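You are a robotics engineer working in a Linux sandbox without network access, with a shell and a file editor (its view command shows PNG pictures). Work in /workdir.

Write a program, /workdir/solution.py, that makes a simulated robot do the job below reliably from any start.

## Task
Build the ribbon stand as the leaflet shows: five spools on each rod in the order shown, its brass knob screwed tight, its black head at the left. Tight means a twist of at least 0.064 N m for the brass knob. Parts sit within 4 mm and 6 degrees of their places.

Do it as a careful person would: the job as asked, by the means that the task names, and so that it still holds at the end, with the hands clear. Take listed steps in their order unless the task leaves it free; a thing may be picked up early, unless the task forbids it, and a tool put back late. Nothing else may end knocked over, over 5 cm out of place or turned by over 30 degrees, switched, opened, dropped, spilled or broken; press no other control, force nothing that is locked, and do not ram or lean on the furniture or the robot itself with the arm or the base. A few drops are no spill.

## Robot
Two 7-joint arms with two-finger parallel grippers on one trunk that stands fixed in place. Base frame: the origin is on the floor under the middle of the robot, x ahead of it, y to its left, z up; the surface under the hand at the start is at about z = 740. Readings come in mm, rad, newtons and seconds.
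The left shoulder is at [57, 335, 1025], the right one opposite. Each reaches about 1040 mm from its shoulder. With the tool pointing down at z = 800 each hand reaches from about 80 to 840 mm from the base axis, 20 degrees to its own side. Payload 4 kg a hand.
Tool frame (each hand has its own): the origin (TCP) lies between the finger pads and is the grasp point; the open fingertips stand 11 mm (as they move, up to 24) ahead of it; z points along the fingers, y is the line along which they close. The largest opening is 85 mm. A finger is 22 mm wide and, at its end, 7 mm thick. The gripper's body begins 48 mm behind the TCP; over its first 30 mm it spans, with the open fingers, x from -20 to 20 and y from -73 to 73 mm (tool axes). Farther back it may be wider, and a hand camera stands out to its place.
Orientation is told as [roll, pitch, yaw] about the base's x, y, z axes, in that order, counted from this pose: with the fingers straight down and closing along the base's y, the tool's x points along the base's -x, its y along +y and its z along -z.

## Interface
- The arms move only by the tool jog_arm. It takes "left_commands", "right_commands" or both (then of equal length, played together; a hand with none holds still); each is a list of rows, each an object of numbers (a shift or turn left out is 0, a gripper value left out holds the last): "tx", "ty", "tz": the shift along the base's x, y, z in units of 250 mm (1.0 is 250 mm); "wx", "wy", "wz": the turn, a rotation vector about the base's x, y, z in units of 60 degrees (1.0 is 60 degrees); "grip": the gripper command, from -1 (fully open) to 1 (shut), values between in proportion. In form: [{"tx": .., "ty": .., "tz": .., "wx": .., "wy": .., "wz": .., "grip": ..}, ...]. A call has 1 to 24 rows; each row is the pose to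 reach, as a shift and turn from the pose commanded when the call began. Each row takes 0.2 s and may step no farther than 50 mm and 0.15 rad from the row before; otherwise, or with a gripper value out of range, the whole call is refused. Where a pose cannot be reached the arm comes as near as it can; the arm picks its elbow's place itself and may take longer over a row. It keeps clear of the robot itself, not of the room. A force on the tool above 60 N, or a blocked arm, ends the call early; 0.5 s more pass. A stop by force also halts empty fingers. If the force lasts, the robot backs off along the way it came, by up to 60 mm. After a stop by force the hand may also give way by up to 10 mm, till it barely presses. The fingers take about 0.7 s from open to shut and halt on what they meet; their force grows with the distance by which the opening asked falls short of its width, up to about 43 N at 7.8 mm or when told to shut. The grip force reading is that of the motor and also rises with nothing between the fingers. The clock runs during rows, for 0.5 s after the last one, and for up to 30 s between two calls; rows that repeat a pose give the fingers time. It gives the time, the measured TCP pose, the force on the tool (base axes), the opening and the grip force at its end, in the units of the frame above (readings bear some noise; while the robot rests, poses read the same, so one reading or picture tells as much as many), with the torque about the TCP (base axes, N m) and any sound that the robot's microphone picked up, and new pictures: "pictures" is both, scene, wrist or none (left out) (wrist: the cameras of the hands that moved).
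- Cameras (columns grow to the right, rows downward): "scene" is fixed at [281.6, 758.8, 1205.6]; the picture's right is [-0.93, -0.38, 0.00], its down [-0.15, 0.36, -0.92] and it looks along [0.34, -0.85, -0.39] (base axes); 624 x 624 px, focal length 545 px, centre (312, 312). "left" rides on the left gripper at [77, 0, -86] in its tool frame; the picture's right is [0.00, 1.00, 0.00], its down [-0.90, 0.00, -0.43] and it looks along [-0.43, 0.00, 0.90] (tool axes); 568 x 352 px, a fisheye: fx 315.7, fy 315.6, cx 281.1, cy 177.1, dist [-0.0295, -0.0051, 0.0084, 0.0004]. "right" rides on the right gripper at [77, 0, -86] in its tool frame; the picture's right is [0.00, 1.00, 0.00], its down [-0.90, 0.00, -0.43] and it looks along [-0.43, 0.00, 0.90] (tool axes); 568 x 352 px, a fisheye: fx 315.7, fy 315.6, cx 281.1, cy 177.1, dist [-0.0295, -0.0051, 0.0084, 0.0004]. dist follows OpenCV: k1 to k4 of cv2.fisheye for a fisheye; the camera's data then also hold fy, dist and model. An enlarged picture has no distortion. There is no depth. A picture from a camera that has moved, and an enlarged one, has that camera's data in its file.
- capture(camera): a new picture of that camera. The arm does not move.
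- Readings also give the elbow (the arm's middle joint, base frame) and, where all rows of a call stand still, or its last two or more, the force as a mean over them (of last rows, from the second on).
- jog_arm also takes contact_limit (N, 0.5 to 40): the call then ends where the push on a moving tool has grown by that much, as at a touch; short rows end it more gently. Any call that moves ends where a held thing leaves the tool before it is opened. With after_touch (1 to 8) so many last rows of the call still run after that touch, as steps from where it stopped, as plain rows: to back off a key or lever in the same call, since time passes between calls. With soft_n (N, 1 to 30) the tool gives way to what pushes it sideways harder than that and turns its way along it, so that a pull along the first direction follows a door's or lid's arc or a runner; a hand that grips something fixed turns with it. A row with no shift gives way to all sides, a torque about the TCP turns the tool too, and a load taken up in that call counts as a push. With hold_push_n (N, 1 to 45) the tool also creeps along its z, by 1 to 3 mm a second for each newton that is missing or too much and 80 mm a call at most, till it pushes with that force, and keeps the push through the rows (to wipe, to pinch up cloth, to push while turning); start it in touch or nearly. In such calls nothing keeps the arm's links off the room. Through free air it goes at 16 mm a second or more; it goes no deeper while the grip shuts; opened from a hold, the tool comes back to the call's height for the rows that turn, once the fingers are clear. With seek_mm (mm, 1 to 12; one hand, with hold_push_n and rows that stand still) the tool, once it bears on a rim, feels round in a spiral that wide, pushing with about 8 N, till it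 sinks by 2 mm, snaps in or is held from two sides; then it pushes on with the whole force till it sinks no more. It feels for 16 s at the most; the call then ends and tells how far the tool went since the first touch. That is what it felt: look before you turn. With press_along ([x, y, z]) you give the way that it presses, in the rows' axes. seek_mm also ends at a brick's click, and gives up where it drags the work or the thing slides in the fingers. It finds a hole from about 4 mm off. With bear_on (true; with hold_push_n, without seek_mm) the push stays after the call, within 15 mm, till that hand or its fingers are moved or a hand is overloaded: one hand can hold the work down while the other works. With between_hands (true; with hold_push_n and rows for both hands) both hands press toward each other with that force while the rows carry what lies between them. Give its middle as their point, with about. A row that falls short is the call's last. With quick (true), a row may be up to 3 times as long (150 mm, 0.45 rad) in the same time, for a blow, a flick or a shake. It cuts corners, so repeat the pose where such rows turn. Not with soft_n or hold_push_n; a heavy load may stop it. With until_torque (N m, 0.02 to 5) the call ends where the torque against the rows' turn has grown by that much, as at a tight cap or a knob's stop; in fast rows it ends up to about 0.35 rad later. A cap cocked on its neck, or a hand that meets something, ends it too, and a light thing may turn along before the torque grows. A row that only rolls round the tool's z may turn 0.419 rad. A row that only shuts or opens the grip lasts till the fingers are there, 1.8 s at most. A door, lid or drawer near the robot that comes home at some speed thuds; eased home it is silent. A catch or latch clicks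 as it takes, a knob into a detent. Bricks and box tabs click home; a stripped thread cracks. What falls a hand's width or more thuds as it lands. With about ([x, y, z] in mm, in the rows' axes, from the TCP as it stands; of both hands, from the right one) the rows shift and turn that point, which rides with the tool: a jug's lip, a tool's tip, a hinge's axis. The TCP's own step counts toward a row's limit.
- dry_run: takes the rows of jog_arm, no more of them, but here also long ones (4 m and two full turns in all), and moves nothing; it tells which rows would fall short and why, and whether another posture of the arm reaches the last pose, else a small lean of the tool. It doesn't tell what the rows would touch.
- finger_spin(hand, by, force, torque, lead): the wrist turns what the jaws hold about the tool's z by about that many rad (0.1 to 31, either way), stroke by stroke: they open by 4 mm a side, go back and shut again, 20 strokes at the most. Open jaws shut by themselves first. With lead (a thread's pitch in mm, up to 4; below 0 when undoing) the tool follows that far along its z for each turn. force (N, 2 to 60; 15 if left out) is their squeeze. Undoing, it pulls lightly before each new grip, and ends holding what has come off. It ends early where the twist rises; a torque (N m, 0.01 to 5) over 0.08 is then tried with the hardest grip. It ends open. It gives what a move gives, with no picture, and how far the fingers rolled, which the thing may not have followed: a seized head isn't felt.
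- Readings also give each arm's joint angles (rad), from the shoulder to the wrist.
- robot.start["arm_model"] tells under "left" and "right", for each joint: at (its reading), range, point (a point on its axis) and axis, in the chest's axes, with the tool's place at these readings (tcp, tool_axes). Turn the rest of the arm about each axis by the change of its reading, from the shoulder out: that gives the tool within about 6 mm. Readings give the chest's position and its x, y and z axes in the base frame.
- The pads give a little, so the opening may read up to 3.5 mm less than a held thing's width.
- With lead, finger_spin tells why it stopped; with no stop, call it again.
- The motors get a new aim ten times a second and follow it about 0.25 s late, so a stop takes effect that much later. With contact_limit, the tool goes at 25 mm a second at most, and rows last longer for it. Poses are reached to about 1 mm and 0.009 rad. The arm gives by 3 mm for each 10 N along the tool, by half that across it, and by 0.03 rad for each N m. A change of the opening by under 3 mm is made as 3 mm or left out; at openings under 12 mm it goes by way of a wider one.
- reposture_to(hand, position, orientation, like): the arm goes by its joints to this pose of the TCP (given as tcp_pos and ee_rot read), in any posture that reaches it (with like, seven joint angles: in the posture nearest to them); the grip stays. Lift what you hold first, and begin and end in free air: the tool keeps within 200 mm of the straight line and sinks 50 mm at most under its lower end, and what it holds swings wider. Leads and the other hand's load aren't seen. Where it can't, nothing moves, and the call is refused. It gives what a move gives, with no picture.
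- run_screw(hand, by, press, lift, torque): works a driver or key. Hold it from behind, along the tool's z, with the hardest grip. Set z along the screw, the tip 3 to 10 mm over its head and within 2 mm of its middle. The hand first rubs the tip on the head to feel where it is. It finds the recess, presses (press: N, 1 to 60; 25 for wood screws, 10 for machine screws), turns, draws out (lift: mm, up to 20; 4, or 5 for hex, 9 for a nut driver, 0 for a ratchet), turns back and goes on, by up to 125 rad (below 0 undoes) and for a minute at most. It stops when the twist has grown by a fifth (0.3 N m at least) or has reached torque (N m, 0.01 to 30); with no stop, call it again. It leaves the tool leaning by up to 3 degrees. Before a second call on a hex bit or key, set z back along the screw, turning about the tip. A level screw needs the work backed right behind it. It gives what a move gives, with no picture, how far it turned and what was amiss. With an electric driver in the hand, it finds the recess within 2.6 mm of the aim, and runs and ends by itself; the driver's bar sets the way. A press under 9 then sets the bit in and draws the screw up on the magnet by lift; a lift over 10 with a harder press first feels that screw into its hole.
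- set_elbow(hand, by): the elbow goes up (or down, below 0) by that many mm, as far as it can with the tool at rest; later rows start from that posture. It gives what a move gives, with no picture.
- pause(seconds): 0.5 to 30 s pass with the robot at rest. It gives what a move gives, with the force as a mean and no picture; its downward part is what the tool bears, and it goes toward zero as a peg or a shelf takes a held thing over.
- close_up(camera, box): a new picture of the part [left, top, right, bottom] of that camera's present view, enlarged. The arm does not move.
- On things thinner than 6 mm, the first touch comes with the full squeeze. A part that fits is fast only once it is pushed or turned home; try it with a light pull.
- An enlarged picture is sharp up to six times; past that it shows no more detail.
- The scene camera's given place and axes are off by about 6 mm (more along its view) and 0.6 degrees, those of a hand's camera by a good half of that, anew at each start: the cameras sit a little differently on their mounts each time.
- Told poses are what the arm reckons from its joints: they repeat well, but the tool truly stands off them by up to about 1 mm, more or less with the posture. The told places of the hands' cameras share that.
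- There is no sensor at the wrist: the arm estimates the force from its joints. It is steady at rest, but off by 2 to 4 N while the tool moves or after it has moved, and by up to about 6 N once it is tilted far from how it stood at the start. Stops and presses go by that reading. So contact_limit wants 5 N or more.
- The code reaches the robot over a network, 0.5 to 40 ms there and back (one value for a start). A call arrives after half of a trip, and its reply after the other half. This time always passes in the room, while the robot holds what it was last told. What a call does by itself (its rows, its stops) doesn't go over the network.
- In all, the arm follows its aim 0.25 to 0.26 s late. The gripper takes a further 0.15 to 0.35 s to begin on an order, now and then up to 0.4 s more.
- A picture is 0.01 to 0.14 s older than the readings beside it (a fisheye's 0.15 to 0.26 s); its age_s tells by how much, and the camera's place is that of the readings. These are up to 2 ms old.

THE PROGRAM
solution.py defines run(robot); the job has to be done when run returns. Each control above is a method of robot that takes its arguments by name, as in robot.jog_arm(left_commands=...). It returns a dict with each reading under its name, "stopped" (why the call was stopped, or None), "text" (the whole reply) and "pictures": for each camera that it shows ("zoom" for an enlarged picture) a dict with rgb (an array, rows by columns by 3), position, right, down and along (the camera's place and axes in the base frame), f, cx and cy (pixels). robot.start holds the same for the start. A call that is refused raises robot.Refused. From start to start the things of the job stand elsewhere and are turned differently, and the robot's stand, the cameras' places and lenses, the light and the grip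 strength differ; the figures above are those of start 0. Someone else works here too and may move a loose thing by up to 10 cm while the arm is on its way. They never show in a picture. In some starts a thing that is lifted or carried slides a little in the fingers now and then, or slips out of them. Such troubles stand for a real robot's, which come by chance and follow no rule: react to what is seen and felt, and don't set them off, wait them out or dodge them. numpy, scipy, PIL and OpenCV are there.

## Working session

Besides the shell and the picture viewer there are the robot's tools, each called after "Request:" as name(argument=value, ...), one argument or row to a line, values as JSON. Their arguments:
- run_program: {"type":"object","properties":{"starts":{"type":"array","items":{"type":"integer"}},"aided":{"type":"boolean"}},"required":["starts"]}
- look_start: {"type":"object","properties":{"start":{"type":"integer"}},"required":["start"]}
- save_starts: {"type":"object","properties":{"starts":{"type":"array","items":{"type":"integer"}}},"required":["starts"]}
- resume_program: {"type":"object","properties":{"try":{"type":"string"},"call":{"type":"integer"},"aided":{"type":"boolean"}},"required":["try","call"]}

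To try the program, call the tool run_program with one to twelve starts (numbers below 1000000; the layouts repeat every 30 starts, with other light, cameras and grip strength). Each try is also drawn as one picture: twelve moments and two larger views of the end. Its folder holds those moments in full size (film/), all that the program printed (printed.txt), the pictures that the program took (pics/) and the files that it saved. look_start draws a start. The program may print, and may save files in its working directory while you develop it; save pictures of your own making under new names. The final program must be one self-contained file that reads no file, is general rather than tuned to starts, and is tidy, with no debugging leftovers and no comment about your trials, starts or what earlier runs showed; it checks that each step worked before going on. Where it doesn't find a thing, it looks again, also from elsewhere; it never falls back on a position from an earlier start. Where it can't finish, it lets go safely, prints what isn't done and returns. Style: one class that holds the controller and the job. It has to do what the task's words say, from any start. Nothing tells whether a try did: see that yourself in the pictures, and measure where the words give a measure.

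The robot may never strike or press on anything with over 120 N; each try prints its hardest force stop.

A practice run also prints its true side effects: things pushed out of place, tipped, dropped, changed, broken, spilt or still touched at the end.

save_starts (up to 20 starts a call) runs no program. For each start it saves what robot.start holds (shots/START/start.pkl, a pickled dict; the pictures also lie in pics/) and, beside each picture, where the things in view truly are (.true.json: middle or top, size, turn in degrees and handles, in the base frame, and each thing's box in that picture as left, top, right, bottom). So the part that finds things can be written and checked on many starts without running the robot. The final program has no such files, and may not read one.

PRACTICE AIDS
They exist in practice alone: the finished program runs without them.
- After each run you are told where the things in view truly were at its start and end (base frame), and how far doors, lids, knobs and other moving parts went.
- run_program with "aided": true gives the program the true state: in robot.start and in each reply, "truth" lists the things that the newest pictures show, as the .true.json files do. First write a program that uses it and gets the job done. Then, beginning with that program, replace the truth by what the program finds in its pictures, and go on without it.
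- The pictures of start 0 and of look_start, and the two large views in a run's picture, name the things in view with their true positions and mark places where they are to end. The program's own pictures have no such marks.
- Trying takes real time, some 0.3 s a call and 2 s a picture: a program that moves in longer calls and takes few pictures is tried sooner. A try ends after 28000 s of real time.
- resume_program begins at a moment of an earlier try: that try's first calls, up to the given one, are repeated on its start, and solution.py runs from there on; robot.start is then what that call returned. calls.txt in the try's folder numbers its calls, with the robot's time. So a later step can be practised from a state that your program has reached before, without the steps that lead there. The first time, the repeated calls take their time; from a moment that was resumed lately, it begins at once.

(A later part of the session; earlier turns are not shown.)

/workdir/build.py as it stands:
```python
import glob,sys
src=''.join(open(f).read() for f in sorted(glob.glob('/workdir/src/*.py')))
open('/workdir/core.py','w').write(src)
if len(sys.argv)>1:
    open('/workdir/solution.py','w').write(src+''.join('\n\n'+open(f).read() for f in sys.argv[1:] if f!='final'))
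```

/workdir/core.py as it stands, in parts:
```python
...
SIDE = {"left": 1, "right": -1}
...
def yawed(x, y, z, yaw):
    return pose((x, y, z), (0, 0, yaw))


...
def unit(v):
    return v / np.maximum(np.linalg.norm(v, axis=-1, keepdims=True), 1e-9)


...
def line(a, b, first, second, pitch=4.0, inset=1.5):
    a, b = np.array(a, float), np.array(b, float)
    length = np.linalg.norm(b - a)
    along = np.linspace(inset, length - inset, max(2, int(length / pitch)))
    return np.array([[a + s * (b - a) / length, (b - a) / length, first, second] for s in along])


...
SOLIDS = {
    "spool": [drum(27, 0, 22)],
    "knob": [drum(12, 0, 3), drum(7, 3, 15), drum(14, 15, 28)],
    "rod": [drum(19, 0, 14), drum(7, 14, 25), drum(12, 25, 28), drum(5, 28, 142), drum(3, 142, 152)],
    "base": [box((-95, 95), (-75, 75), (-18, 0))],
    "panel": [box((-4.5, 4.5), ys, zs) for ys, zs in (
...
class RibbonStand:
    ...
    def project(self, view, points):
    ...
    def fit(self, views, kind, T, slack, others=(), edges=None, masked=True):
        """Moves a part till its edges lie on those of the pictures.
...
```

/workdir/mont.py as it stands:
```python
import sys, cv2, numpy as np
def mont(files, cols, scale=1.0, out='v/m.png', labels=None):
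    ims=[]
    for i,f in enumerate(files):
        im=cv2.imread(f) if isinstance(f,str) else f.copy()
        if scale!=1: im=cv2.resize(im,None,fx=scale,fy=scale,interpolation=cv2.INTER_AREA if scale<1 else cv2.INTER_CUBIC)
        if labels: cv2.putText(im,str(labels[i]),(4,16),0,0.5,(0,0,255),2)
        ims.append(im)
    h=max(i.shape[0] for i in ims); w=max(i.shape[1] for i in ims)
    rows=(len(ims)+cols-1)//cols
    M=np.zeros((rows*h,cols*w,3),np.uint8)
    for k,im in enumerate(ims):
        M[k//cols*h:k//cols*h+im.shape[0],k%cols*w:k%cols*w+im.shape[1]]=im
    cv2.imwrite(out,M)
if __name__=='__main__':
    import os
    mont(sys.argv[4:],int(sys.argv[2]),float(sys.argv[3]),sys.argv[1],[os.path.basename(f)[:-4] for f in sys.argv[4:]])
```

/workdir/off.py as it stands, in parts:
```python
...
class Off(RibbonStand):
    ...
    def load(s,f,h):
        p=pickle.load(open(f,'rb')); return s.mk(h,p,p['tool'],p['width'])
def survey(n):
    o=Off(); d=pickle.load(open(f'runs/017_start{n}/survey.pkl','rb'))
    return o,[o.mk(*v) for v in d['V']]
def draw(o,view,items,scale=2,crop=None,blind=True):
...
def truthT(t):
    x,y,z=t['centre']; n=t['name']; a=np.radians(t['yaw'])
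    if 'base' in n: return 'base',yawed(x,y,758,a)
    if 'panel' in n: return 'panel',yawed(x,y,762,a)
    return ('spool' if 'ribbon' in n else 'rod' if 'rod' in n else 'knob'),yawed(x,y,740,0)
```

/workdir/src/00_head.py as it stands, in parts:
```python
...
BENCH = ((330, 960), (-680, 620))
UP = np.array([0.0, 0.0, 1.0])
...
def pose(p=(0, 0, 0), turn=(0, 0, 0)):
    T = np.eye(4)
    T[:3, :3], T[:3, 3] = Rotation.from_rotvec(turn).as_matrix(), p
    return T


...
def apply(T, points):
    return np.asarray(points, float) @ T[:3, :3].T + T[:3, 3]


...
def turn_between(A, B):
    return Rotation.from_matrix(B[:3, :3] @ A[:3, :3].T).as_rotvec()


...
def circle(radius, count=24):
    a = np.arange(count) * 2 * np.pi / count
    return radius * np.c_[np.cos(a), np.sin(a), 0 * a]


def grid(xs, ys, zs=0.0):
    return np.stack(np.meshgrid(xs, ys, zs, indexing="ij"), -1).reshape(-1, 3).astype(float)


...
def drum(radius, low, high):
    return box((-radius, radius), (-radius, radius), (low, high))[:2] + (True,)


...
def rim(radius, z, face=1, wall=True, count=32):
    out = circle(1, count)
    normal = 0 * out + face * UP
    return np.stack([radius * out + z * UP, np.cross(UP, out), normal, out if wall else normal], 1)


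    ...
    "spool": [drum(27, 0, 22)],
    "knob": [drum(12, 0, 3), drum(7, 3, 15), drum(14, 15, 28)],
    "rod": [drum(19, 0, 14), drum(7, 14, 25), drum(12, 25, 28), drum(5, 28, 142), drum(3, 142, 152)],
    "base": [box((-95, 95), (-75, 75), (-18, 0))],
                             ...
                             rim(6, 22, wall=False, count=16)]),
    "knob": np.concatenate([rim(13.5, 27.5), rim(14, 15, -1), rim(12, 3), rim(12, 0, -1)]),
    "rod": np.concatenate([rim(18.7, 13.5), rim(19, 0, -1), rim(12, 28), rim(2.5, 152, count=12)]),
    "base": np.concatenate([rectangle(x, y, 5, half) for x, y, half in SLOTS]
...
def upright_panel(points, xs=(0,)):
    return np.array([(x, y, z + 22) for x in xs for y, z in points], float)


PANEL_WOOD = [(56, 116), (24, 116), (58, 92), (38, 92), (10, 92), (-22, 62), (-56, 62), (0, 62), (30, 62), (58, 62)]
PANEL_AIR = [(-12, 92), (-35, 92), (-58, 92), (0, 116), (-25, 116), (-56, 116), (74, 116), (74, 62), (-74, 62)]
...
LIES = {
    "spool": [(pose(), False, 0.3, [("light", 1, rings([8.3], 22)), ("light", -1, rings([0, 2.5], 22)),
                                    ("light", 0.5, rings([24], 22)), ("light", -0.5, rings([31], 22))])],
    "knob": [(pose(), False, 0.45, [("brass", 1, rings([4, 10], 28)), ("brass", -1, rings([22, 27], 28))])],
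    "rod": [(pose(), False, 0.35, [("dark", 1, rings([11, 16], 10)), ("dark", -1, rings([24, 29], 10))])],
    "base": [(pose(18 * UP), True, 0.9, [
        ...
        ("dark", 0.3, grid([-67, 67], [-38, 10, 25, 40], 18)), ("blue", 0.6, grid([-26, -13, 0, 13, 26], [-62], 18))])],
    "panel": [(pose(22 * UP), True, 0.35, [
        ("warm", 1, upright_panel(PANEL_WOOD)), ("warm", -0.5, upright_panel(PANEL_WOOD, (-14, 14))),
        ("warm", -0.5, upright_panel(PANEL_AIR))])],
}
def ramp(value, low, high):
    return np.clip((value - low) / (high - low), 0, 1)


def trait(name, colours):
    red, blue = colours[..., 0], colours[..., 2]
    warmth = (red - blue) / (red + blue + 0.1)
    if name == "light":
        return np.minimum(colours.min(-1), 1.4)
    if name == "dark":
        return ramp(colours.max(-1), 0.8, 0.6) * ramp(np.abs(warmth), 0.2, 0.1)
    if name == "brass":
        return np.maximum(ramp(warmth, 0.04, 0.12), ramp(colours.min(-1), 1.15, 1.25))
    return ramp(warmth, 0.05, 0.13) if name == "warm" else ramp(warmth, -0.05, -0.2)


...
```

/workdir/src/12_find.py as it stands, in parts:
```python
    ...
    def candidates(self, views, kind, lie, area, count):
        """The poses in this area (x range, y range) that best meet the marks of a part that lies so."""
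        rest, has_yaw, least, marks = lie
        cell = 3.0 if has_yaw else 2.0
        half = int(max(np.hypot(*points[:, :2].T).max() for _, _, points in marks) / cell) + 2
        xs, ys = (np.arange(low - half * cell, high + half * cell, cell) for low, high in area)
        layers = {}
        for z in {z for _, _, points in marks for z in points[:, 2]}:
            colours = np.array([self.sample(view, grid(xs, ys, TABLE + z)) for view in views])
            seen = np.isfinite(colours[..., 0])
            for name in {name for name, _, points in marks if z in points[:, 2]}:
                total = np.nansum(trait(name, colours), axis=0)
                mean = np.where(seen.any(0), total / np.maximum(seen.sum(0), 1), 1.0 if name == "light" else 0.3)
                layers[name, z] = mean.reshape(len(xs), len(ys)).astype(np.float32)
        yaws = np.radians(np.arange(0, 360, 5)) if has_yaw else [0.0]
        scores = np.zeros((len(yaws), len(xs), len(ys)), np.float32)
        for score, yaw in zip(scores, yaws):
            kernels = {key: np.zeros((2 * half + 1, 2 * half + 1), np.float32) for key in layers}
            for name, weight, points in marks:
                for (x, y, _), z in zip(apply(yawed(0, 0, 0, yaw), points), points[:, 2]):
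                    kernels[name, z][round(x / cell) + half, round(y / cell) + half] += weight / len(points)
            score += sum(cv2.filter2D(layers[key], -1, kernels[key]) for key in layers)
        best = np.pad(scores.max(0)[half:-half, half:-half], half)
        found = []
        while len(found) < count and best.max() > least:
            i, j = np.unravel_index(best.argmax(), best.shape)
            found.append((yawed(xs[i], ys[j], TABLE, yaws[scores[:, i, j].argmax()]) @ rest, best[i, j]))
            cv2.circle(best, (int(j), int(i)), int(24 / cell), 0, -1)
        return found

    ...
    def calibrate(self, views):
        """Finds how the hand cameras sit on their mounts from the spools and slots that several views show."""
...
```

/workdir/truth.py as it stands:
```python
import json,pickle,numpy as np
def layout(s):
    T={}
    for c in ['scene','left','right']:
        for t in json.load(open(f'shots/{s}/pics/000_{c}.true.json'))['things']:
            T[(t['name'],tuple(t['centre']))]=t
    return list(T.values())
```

View /workdir/v/m.png

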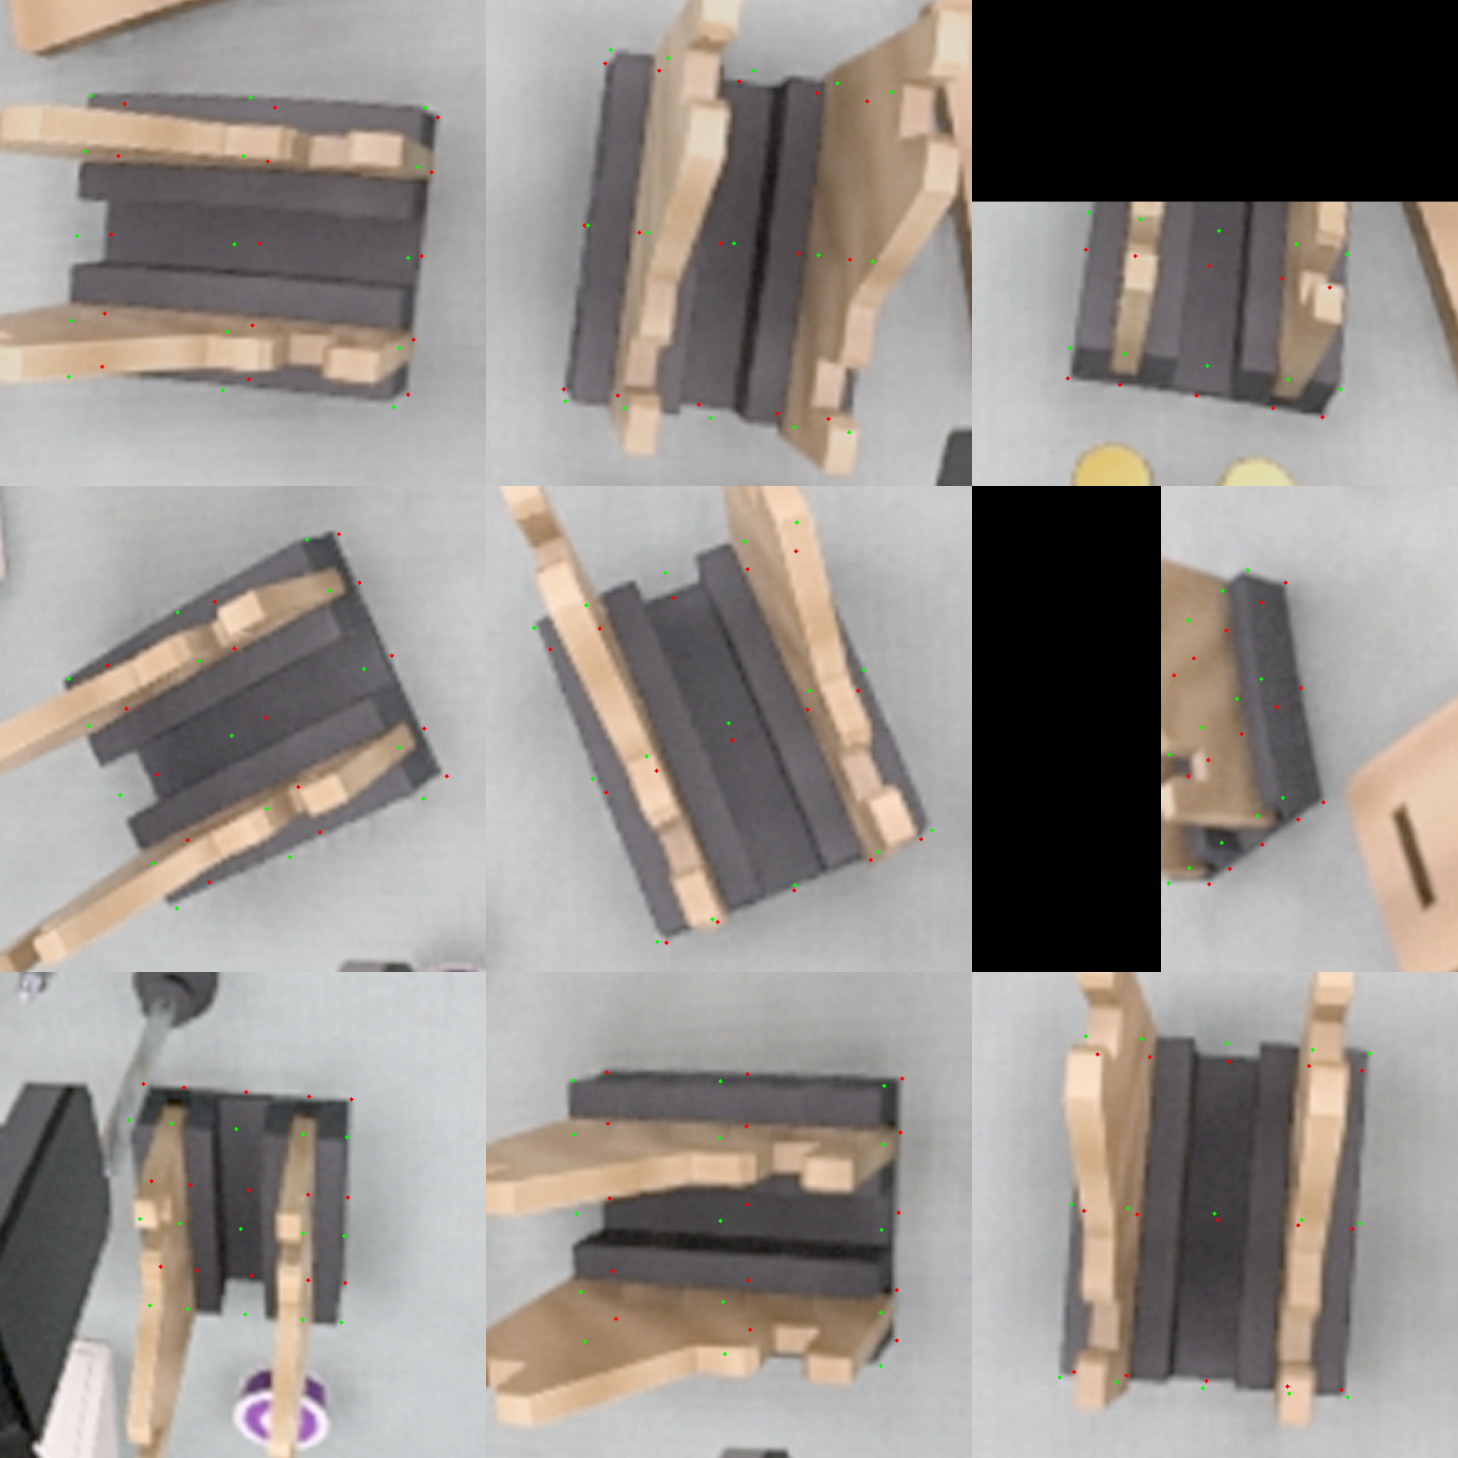

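```bash
cd /workdir; python3 - <<'E'
import re
s=open('src/00_head.py').read()
s=s.replace('''    "panel": [(pose(22 * UP), True, 0.35, [
        ("warm", 1, upright_panel(PANEL_WOOD)), ("warm", -0.5, upright_panel(PANEL_WOOD, (-14, 14))),
        ("warm", -0.5, upright_panel(PANEL_AIR))])],''','''    "panel": [(pose(22 * UP), True, 0.5, [
        ("solid wood", 1, upright_panel(PANEL_WOOD)), ("solid wood", -0.5, upright_panel(PANEL_WOOD, (-16, 16))),
        ("solid wood", -0.5, upright_panel(PANEL_AIR)), ("dark", 0.8, grid([-13, 13], [-50, -25, 0, 25, 50], 30)),
        ("dark", -0.4, grid([-13, 13], [-72, 72], 30))])],''')
s=s.replace('''    return ramp(warmth, 0.05, 0.13) if name == "warm" else ramp(warmth, -0.05, -0.2)''','''    return ramp(warmth, -0.05, -0.2) if name == "blue" else ramp(warmth, 0.05, 0.13)''')
open('src/00_head.py','w').write(s)
s=open('src/12_find.py').read()
s=s.replace('''                total = np.nansum(trait(name, colours), axis=0)
                mean = np.where(seen.any(0), total / np.maximum(seen.sum(0), 1), 1.0 if name == "light" else 0.3)
                layers[name, z] = mean.reshape(len(xs), len(ys)).astype(np.float32)''','''                shown = trait(name, colours)
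                fused = (np.where(seen, shown, 1).min(0) if name == "solid wood"
                         else np.nansum(shown, axis=0) / np.maximum(seen.sum(0), 1))
                fused = np.where(seen.any(0), fused, 1.0 if name == "light" else 0.3)
                layers[name, z] = fused.reshape(len(xs), len(ys)).astype(np.float32)''')
open('src/12_find.py','w').write(s)
E
cat > t5.py <<'E'
from off import *
import sys
for n in [0,1,2,3,4,5,6,8,9,10,13,14]:
    o,V=survey(n); o.calibrate(V)
    tru=[(t['name'],)+truthT(t) for t in layout(n)]
    for k,c in [('panel',8)]:
        out=[]; t0=time.time()
        for T,sc in o.candidates(V,k,LIES[k][0],BENCH,c):
            T,sh=o.fit(V,k,T,[6,8,0,0,0,.12])
            T,sh=o.fit(V,k,T,[3,3,0,0,0,.05])
            d=[(np.linalg.norm(T[:2,3]-U[:2,3]),nm,kk,U) for nm,kk,U in tru]; d=min(d,key=lambda e:e[0])
            if d[0]<8 and d[2]==k: out.append('%.2f/%.2f:%.1f,%.1f°'%(sc,sh,d[0],np.degrees(turn_between(T,d[3])[2])))
            else: out.append('[%.2f/%.2f %s %d]'%(sc,sh,d[1][:5],d[0]))
        print(n,round(time.time()-t0,1),' '.join(out))
E
python3 t5.py
```

```text
0 3.0 1.45/0.89:0.5,0.2° 1.39/0.85:1.0,0.3° [1.04/0.25 side  32] [0.97/0.30 side  34] [0.95/0.22 side  46] [0.89/0.40 orang 215] [0.87/0.12 side  53] [0.86/0.21 purpl 307]
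1 2.9 1.28/0.90:0.8,-0.2° 1.26/0.88:0.4,0.1° [0.97/0.25 side  27] [0.88/0.23 side  33] [0.82/0.33 side  29] [0.80/0.16 spool 420] [0.78/0.32 side  46] [0.77/0.28 side  47]
2 2.8 1.36/0.91:1.3,-0.5° 1.33/0.90:1.2,-0.3° [1.19/0.36 side  19] [1.14/0.27 side  34] [1.06/0.32 side  35] [0.97/0.36 side  80] [0.96/0.10 teal  274] [0.93/0.16 teal  312]
3 2.9 1.24/0.62:1.0,-1.4° 1.19/0.62:1.5,0.3° [1.10/0.23 side  36] [1.02/0.29 side  41] [0.95/0.16 side  65] [0.93/0.21 side  35] [0.92/0.09 pink  248] [0.91/0.07 white 258]
4 3.0 1.46/0.77:0.4,0.2° 1.28/0.77:0.6,0.2° [1.09/0.28 side  35] [0.97/0.16 white 245] [0.92/0.16 teal  315] [0.92/0.14 white 261] [0.90/0.10 white 247] [0.90/0.26 side  31]
5 3.0 1.36/0.54:2.6,-0.1° 1.31/0.76:1.6,0.0° [1.19/0.31 side  26] [1.14/0.29 side  18] [0.99/0.28 side  29] [0.98/0.31 side  66] [0.98/0.08 white 246] [0.96/0.25 side  51]
6 3.3 1.35/0.89:1.1,-0.5° 1.23/0.79:0.7,-0.8° [1.10/0.32 side  32] [0.99/0.35 side  46] [0.94/0.08 white 265] [0.92/0.10 white 266] [0.92/0.31 side  21] [0.89/0.13 pink  302]
8 3.3 1.24/0.72:1.4,-0.1° 1.15/0.72:0.9,-0.1° [1.04/0.18 side  42] [0.98/0.16 brass 324] [0.93/0.18 brass 318] [0.86/0.26 side  20] [0.84/0.12 brass 302] [0.83/0.19 side  49]
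9 3.0 1.34/0.76:0.7,0.4° 1.29/0.80:0.6,0.2° [0.92/0.12 red r 333] [0.91/0.11 pink  335] [0.90/0.46 red r 214] [0.89/0.18 teal  305] [0.89/0.12 pink  323] [0.88/0.27 side  33]
10 2.9 1.20/0.85:0.3,0.7° 1.18/0.79:1.2,0.5° [0.94/0.40 orang 223] [0.92/0.12 purpl 388] [0.90/0.23 purpl 410] [0.90/0.19 side  30] [0.86/0.47 orang 221] [0.86/0.29 side  27]
13 3.3 1.39/0.83:1.0,-0.5° 1.26/0.77:0.6,-0.5° [1.12/0.26 side  34] [0.92/0.26 side  47] [0.82/0.24 side  31] [0.82/0.26 side  17] [0.81/0.20 side  58] [0.81/0.27 side  29]
14 2.9 1.29/0.86:0.3,0.2° 1.20/0.83:0.5,0.0° [1.11/0.24 side  34] [1.06/0.23 side  35] [0.99/0.05 pink  240] [0.98/0.11 pink  287] [0.98/0.06 pink  246] [0.96/0.12 pink  272]
```

```bash
cd /workdir; ls runs/006_start3 runs/009* runs/013* runs/010* runs/008* runs/007*; cat > t6.py <<'E'
from off import *
o,V=survey(3); o.calibrate(V)
print([(t['name'],t['centre'],t['size']) for t in layout(3) if 'rod' in t['name'] or 'knob' in t['name']])
import glob
ims=[]
for f in ['rod0','rodtip','rodhead']:
    p=pickle.load(open(f'runs/006_start3/{f}.pkl','rb')); print(f,p['position'],p['tool'][0],p['f'],p['cx'],p['cy'])
    ims.append(p['rgb'][...,::-1].copy())
mont(ims,3,1)
E
python3 t6.py
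```

```text
runs/006_start3:
calls.txt
film
film.png
l0.pkl
l0.png
l1.pkl
l1.png
panel0.pkl
panel0.png
pics
printed.txt
rod0.pkl
rod0.png
rodhead.pkl
rodhead.png
rodtip.pkl
rodtip.png
solution.py

runs/007_start7:
calls.txt
film
film.png
grip.pkl
grip.png
held.pkl
held.png
hov.pkl
hov.png
hovz.pkl
hovz.png
pics
pre.pkl
pre.png
prez.pkl
prez.png
printed.txt
side.pkl
side.png
sidez.pkl
sidez.png
sidez2.pkl
sidez2.png
solution.py
tab.pkl
tab.png

runs/008_start7:
calls.txt
down0.pkl
down0.png
down1.pkl
down1.png
film
film.png
five.pkl
five.png
over0.pkl
over0.png
over1.pkl
over1.png
pics
pre.pkl
pre.png
printed.txt
solution.py

runs/009_start7:
calls.txt
film
film.png
k0.pkl
k0.png
k0l.pkl
k0l.png
k1.pkl
k1.png
k2.pkl
k2.png
knobpre.pkl
knobpre.png
pics
printed.txt
solution.py

runs/010_start7:
calls.txt
film
film.png
k0.pkl
k0.png
k0l.pkl
k0l.png
k1.pkl
k1.png
k2.pkl
k2.png
pics
printed.txt
solution.py

runs/013_start7:
calls.txt
film
film.png
k2.pkl
k2.png
pics
printed.txt
solution.py
[('spool rod', [612.0, 145.0, 816.0], [38.0, 38.0, 152.0]), ('spool rod', [537.0, 207.0, 816.0], [38.0, 38.0, 152.0]), ('brass knob', [545.0, 391.0, 754.0], [28.0, 28.0, 28.0])]
rod0 [482.6 390.1 976.2] [499.7 329.8 879.8] 651.7 297.9 303.0
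rodtip [482.6 390.1 976.2] [499.7 329.8 879.8] 2118.9 330.7 861.3
rodhead [482.6 390.1 976.2] [499.7 329.8 879.8] 2118.9 314.6 -16.3
```

View /workdir/v/m.png

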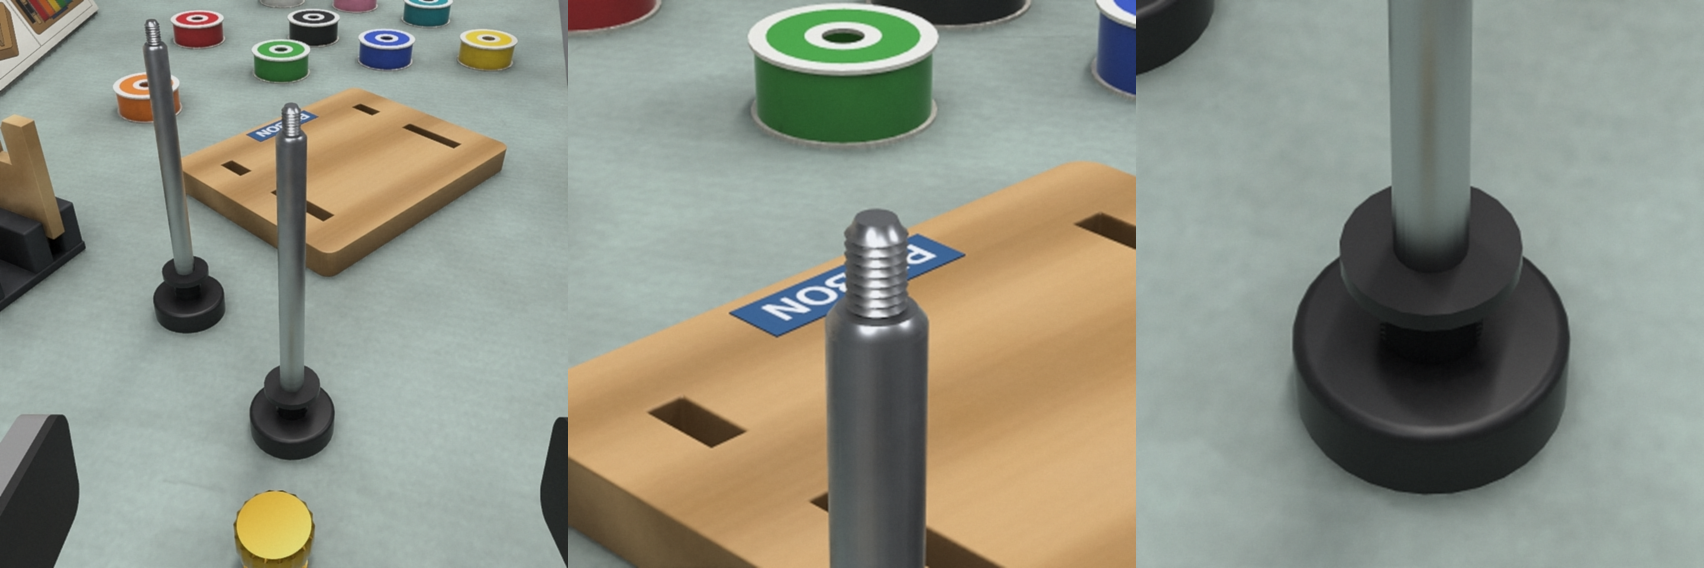

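```bash
cd /workdir; cat > t6.py <<'E'
from off import *
o,V=survey(3); o.calibrate(V)
ims=[]
vs=[o.load(f'runs/006_start3/{f}.pkl','left') for f in ['rod0','rodtip','rodhead']]
T=yawed(537,207,740,0)
T,sh=o.fit(vs[:1],'rod',T,[3,3,1,0,0,0]); print(T[:3,3],sh)
T,sh=o.fit(vs[1:],'rod',T,[1,1,1,0,0,0]); print(T[:3,3],sh)
ims=[draw(o,v,[('rod',T)],1.4,blind=False) for v in vs[1:]]
for f in ['009_start7/k0l','013_start7/k2','010_start7/k0l','009_start7/knobpre']:
    ims.append(cv2.resize(cv2.imread(f'runs/{f}.png'),None,fx=1.4,fy=1.4))
mont(ims,3,0.75)
E
python3 t6.py
```

```text
[538.49 207.05 738.55] 0.8037974683544303
[538.55 207.05 738.61] 0.734375
```

View /workdir/v/m.png

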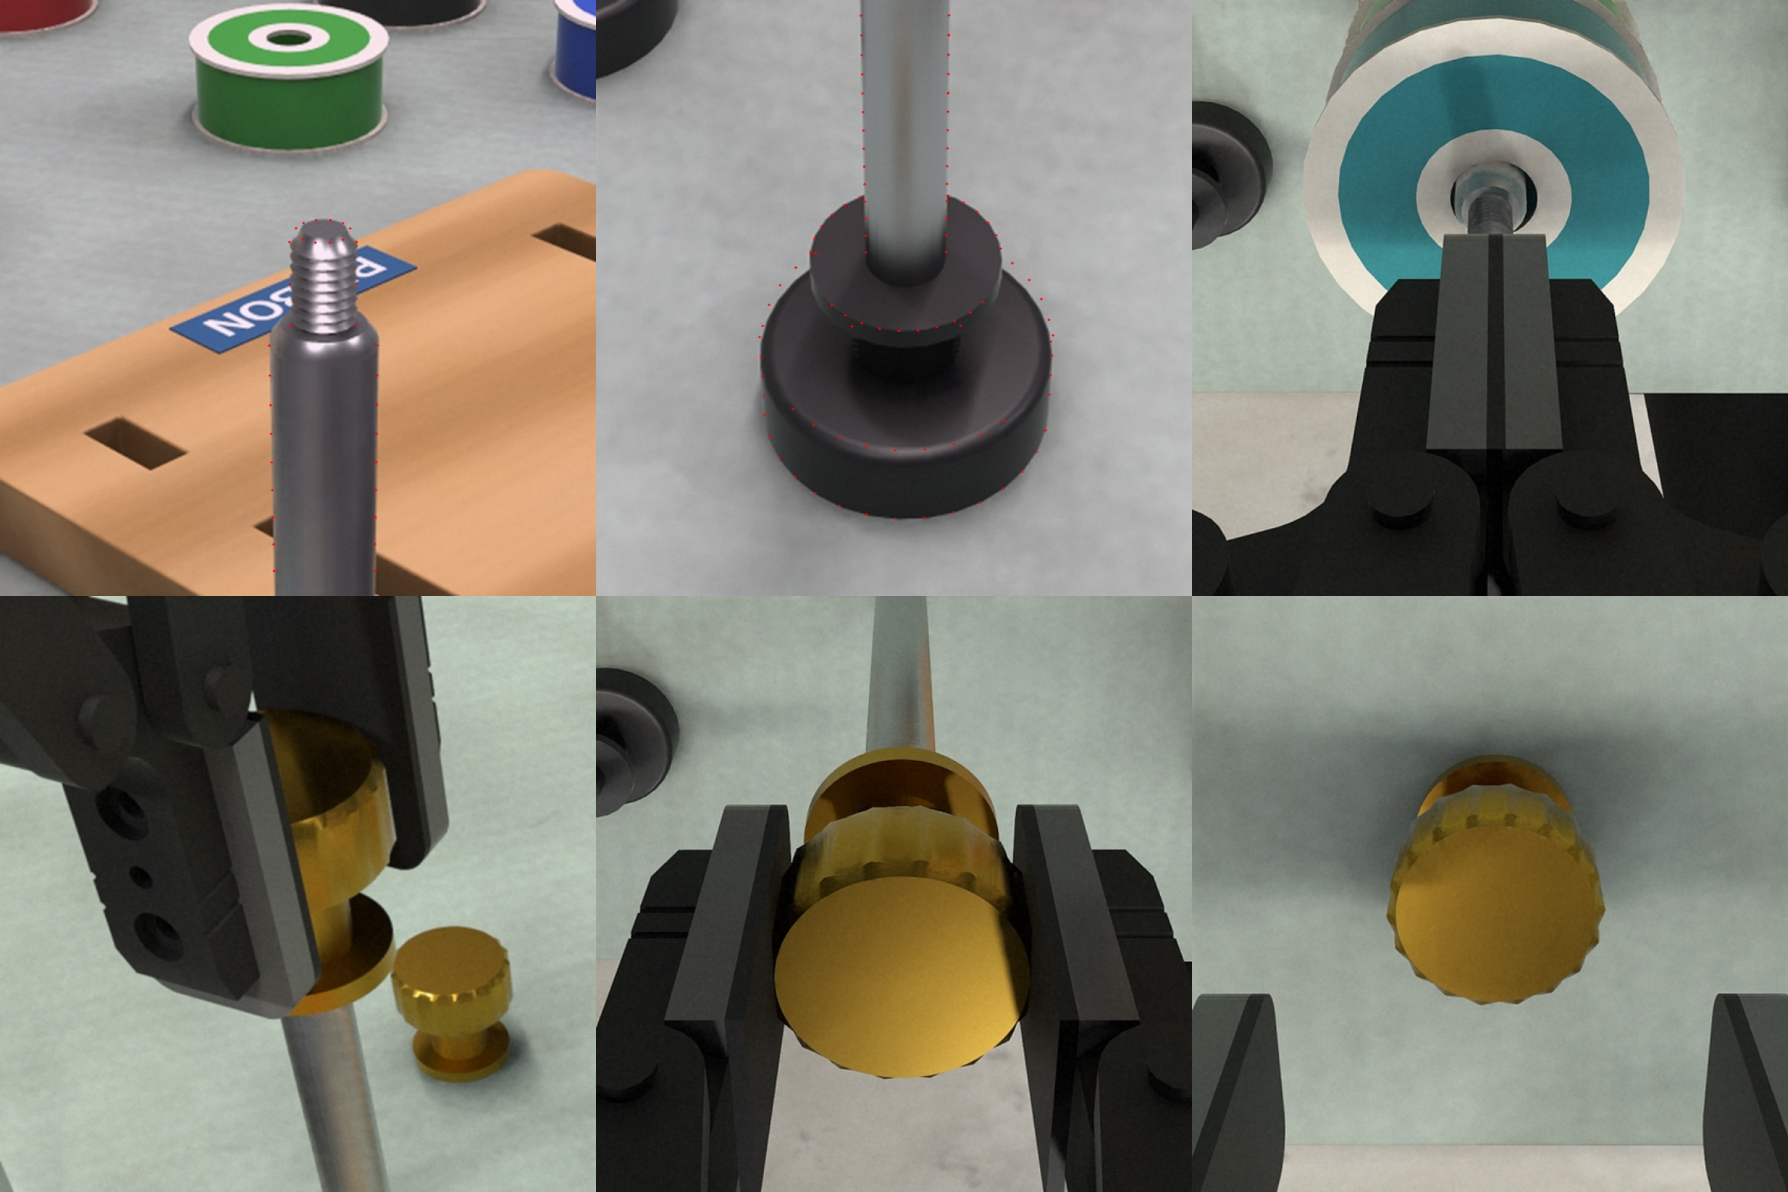

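```bash
cd /workdir; python3 - <<'E'
s=open('src/00_head.py').read()
s=s.replace('''[drum(12, 0, 3), drum(7, 3, 15), drum(14, 15, 28)]''','''[drum(12, 0, 3), drum(6.5, 3, 16), drum(13.8, 16, 27), drum(12.5, 27, 28)]''')
s=s.replace('''[drum(19, 0, 14), drum(7, 14, 25),''','''[drum(19, 0, 12), drum(7, 12, 25),''')
s=s.replace('''np.concatenate([rim(13.5, 27.5), rim(14, 15, -1), rim(12, 3), rim(12, 0, -1)])''','''np.concatenate([rim(12.5, 28), rim(13.7, 16, -1), rim(12, 3), rim(12, 0, -1)])''')
s=s.replace('''np.concatenate([rim(18.7, 13.5), rim(19, 0, -1), rim(12, 28), rim(2.5, 152, count=12)])''','''np.concatenate([rim(18.6, 11.7), rim(18.8, 0.2, -1), rim(12, 28), rim(2.1, 152, count=12)])''')
open('src/00_head.py','w').write(s)
E
cat > t7.py <<'E'
from off import *
ims=[]
for n in (0,4):
    o,V=survey(n); o.calibrate(V)
    for v in (V[4],):
        im=draw(o,v,[],5,blind=False); im=(255*(im/255.)**0.5).astype(np.uint8)
        for s in(-1,1):
            for p in grid([-11,11],[s*42.5,s*49.5],[11,-27]):
                u=(o.project(v,apply(v.tool,p))+.5)*5; cv2.circle(im,tuple(u.astype(int)),3,(0,0,255) if p[2]>0 else (0,255,0),-1)
        ims+= [im[1000:1760,400:1100],im[1000:1760,1750:2450]]
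mont(ims,4,0.65)
E
python3 t7.py
```

```text
(no output)
```

View /workdir/v/m.png

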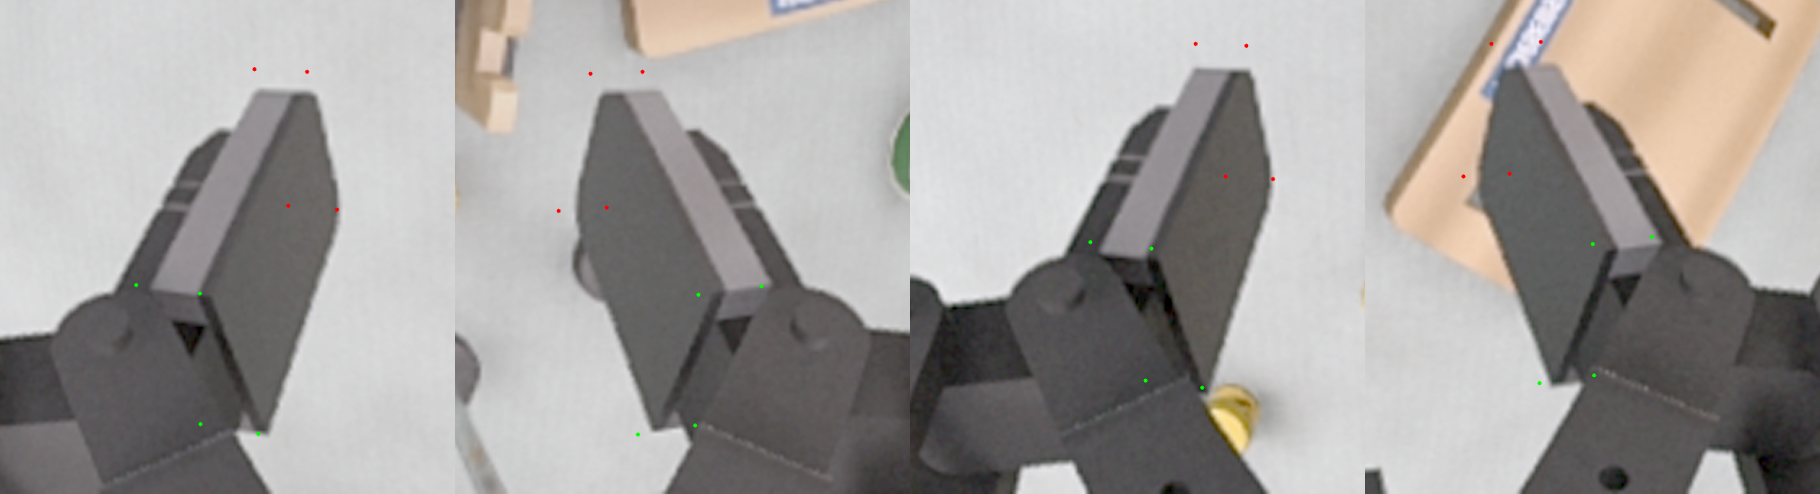

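```bash
cd /workdir; cat > t8.py <<'E'
from off import *
import os
if not os.path.exists('v/cal.pkl'):
    C={}
    for n in [0,1,2,3,4,5,6,8,9,10,13,14]:
        o,V=survey(n); o.calibrate(V); C[n]=o.mount
    pickle.dump(C,open('v/cal.pkl','wb'))
C=pickle.load(open('v/cal.pkl','rb'))
SOLIDS['fingers']=[]
def model(p):
    w,t,wo,zt,wi=p; E=[]
    for s in(-1,1):
        n=np.array([1,-s*.3,-1.]); n/=np.linalg.norm(n)
        E+=[line((-11,s*w,-25),(-11,s*w,5),n,n,pitch=2),line((11,s*wo,-25),(11,s*wo,5),n,n,pitch=2),line((-6,s*w,t),(6,s*w,t),n,n,pitch=1),
            line((10.3,s*(w+.5),zt),(10.3,s*(wo-.5),zt),n,n,pitch=.5,inset=.5),line((11,s*wi,-25),(11,s*wi,5),n,n,pitch=2)]
    return np.concatenate(E),np.concatenate([[k%5]*len(e) for k,e in enumerate(E)])
p=np.array([43.3,10.5,49,8.6,44])
D=[]
for n in C:
    o,V=survey(n); o.mount=C[n]
    D+=[(o,[v for v in V if v.hand==h]) for h in SIDE]
for it in range(4):
    E,lab=model(p); R=[];X=[]
    for o,V in D:
        xs=[]
        for v in V:
            T,sh=o.fit([v],'fingers',v.tool,[3,3,3,0,0,0],edges=E,masked=False)
            xs.append(np.r_[(np.linalg.inv(v.tool)@T)[:3,3],sh])
            m,r,f=o.residuals
            if len(r)==len(lab):
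                # sensitivity
                u=o.project(v,apply(T,E[:,0])); al=unit(o.project(v,apply(T,E[:,0]+.1*E[:,1]))-u); nn=al[:,::-1]*(1,-1)
                J=np.transpose([((o.project(v,apply(T,model(p+.1*d)[0][:,0]))-u)*nn).sum(1)*10 if len(model(p+.1*d)[0])==len(E) else 0*r for d in np.eye(5)])
                ok=f&(np.abs(r)<1.5); R.append((J[ok],r[ok]))
        X.append(np.r_[np.median(xs,0),np.std(xs,0)[:3]])
    X=np.array(X); J=np.concatenate([a for a,b in R]); r=np.concatenate([b for a,b in R])
    d=np.linalg.solve(J.T@J+np.eye(5),J.T@r); print(p,'mean',X.mean(0),'std',X.std(0)[:3],'rms',r.std()); p+=d
print(X)
E
python3 t8.py
```

```text
[43.3 10.5 49.   8.6 44. ] mean [0.16 0.48 0.21 0.62 0.24 0.25 0.63] std [0.75 0.75 1.11] rms 0.4889898153592046
[42.7   9.22 49.07  8.56 43.96] mean [0.13 0.48 0.21 0.83 0.24 0.25 0.52] std [0.75 0.75 1.02] rms 0.24525301749977627
[42.62  9.11 49.09  8.52 43.98] mean [0.13 0.48 0.19 0.83 0.24 0.25 0.5 ] std [0.75 0.75 1.  ] rms 0.24314003100098835
[42.62  9.22 49.09  8.48 43.98] mean [0.13 0.49 0.1  0.83 0.24 0.25 0.51] std [0.74 0.75 1.01] rms 0.2797654551556089
[[ 0.68  1.3  -0.76  0.82  0.49  0.34  0.8 ]
 [-0.04  0.32 -0.04  0.84  0.34  0.07  1.04]
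 [ 0.47  0.88 -0.24  0.81  0.31  0.22  0.13]
 [-0.77 -0.3  -0.02  0.82  0.17  0.16  0.23]
 [ 1.26 -0.07  0.62  0.85  0.21  0.43  0.67]
 [-0.06  0.17  0.38  0.82  0.09  0.09  0.31]
 [-0.67 -1.99  0.6   0.83  0.4   0.44  0.94]
 [-0.96 -0.06  0.12  0.84  0.16  0.27  0.61]
 [-0.07  1.03 -0.01  0.85  0.27  0.13  0.15]
 [-0.26  1.   -0.21  0.82  0.15  0.18  0.06]
 [ 0.99  1.83 -0.47  0.84  0.24  0.26  0.13]
 [-0.07  1.07 -0.89  0.82  0.11  0.11  0.89]
 [ 1.43 -0.1  -0.9   0.82  0.33  0.17  0.8 ]
 [ 0.18  0.93 -0.51  0.85  0.1   0.26  0.09]
 [-0.19  0.5   2.74  0.83  0.39  0.5   1.05]
 [ 1.12  0.11 -1.62  0.83  0.26  0.27  1.01]
 [ 0.67  0.68  3.19  0.87  0.2   0.22  0.09]
 [ 1.75  0.49  0.06  0.82  0.13  0.09  0.78]
 [-0.88  1.51 -0.46  0.82  0.21  0.47  0.44]
 [-0.6   0.34  0.71  0.82  0.27  0.08  0.78]
 [-0.62 -0.23  0.1   0.84  0.28  0.44  0.15]
 [-0.08  0.44  0.09  0.85  0.24  0.16  0.21]
 [-0.12  0.87  0.02  0.85  0.21  0.47  0.07]
 [ 0.02  0.93 -0.01  0.84  0.11  0.22  0.94]]
```

```bash
cd /workdir; cat >> t8.py <<'E'
p=np.array([42.6,9.2,49.1,8.5,44]); E,lab=model(p); ims=[]
for o,V in D[1:2]+D[14:15]:
    for v in V:
        T,sh=o.fit([v],'fingers',v.tool,[3,3,3,0,0,0],edges=E,masked=False); m,r,f=o.residuals
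        print((np.linalg.inv(v.tool)@T)[:3,3],sh,[round(np.median(r[lab==k]),2) for k in range(5)],[round(np.mean(f[lab==k]),1) for k in range(5)],(np.linalg.inv(v.tool)@v.told)[:3,3])
        im=draw(o,v,[('fingers',T,dict(edges=E,masked=False))],5,blind=False); ims.append((255*(im/255.)**0.5).astype(np.uint8)[1000:1700,600:1000])
mont(ims,8,0.55)
E
python3 t8.py | tail -8
```

```text
[ 0.62  0.41 -0.98] 0.8235294117647058 [np.float64(0.03), np.float64(-0.03), np.float64(0.08), np.float64(0.17), np.float64(-0.0)] [np.float64(1.0), np.float64(1.0), np.float64(0.5), np.float64(1.0), np.float64(1.0)] [ 77.3    0.23 -85.5 ]
[0.04 0.31 0.87] 0.8382352941176471 [np.float64(-0.05), np.float64(-0.08), np.float64(0.19), np.float64(1.5), np.float64(-0.02)] [np.float64(1.0), np.float64(1.0), np.float64(1.0), np.float64(0.2), np.float64(1.0)] [ 76.78   0.14 -85.64]
[-0.27  0.22 -1.28] 0.8235294117647058 [np.float64(0.01), np.float64(-0.02), np.float64(0.0), np.float64(0.13), np.float64(0.06)] [np.float64(1.0), np.float64(1.0), np.float64(0.7), np.float64(1.0), np.float64(1.0)] [ 76.35  -0.09 -85.93]
[-0.14  0.35 -0.84] 0.8235294117647058 [np.float64(-0.02), np.float64(-0.03), np.float64(0.06), np.float64(0.19), np.float64(0.04)] [np.float64(1.0), np.float64(1.0), np.float64(0.8), np.float64(1.0), np.float64(1.0)] [ 76.53  -0.02 -85.55]
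[ 0.06 -0.46  2.98] 0.7867647058823529 [np.float64(-0.08), np.float64(-0.01), np.float64(0.17), np.float64(-1.5), np.float64(-0.01)] [np.float64(1.0), np.float64(1.0), np.float64(0.8), np.float64(0.1), np.float64(1.0)] [ 77.   -0.6 -85.5]
[0.35 0.35 2.91] 0.8382352941176471 [np.float64(-0.01), np.float64(-0.0), np.float64(0.07), np.float64(-0.0), np.float64(-0.01)] [np.float64(1.0), np.float64(1.0), np.float64(1.0), np.float64(0.0), np.float64(1.0)] [ 77.17  -0.06 -85.49]
[-0.62  0.64  0.42] 0.8088235294117647 [np.float64(-0.01), np.float64(-0.0), np.float64(0.0), np.float64(0.02), np.float64(0.01)] [np.float64(1.0), np.float64(1.0), np.float64(0.2), np.float64(1.0), np.float64(1.0)] [ 76.42   0.15 -85.93]
[-0.44  0.86  2.52] 0.8382352941176471 [np.float64(0.02), np.float64(-0.03), np.float64(0.12), np.float64(-0.0), np.float64(-0.04)] [np.float64(1.0), np.float64(1.0), np.float64(1.0), np.float64(0.0), np.float64(1.0)] [ 76.59   0.55 -85.78]
```

View /workdir/v/m.png

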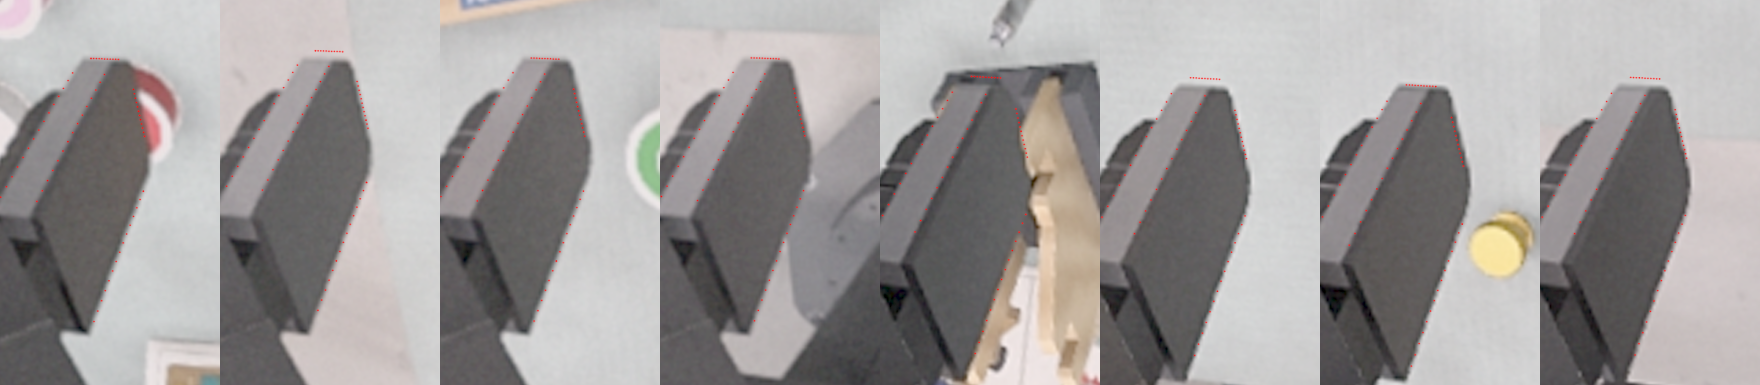

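```bash
cd /workdir; sed -i 's/^p=np.array(\[43.3,10.5,49,8.6,44\])/p=np.array([42.6,11.2,49.1,8.4,44])/; /^p=np.array(\[42.6,9.2/,$d' t8.py; python3 t8.py
```

```text
[42.6 11.2 49.1  8.4 44. ] mean [ 0.14  0.48 -0.93  0.98  0.24  0.25  0.15] std [0.74 0.75 0.98] rms 0.23548806312329248
[42.6  11.06 49.09  8.48 43.98] mean [ 0.15  0.48 -0.92  0.98  0.24  0.25  0.14] std [0.74 0.75 0.95] rms 0.22367568713886873
[42.61 11.08 49.09  8.46 43.97] mean [ 0.15  0.48 -0.91  0.98  0.24  0.25  0.14] std [0.74 0.75 0.96] rms 0.22221502670712212
[42.61 11.07 49.09  8.45 43.97] mean [ 0.15  0.48 -0.89  0.98  0.24  0.25  0.14] std [0.74 0.75 0.96] rms 0.22156410475034152
[[ 0.7   1.29 -0.84  1.    0.49  0.33  0.06]
 [-0.03  0.33 -0.99  1.    0.34  0.07  0.15]
 [ 0.48  0.86 -0.31  0.98  0.31  0.22  0.17]
 [-0.75 -0.3  -0.05  0.99  0.15  0.16  0.12]
 [ 1.27 -0.08 -1.22  1.    0.21  0.43  0.2 ]
 [-0.02  0.16  0.2   1.    0.09  0.08  0.22]
 [-0.65 -1.98 -0.3   0.99  0.4   0.45  0.14]
 [-0.94 -0.07 -0.92  0.98  0.16  0.28  0.2 ]
 [-0.07  1.04 -1.9   0.99  0.27  0.13  0.1 ]
 [-0.24  0.98 -0.21  1.    0.15  0.18  0.05]
 [ 1.    1.83 -2.35  0.97  0.24  0.26  0.14]
 [-0.06  1.07 -0.92  0.99  0.12  0.11  0.07]
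 [ 1.44 -0.1  -1.01  0.99  0.33  0.17  0.15]
 [ 0.18  0.93 -2.35  1.    0.1   0.26  0.07]
 [-0.18  0.49  0.89  0.99  0.39  0.5   0.28]
 [ 1.14  0.12 -2.41  0.96  0.26  0.27  0.18]
 [ 0.68  0.68  1.33  0.99  0.2   0.22  0.1 ]
 [ 1.77  0.47  0.01  0.97  0.13  0.09  0.13]
 [-0.84  1.47 -0.81  0.84  0.22  0.45  0.17]
 [-0.61  0.34 -1.07  0.99  0.27  0.09  0.17]
 [-0.6  -0.23 -1.7   0.98  0.28  0.44  0.13]
 [-0.07  0.45 -1.74  0.99  0.24  0.16  0.23]
 [-0.12  0.88 -1.78  0.99  0.2   0.47  0.07]
 [ 0.03  0.91 -1.05  0.99  0.11  0.22  0.14]]
```

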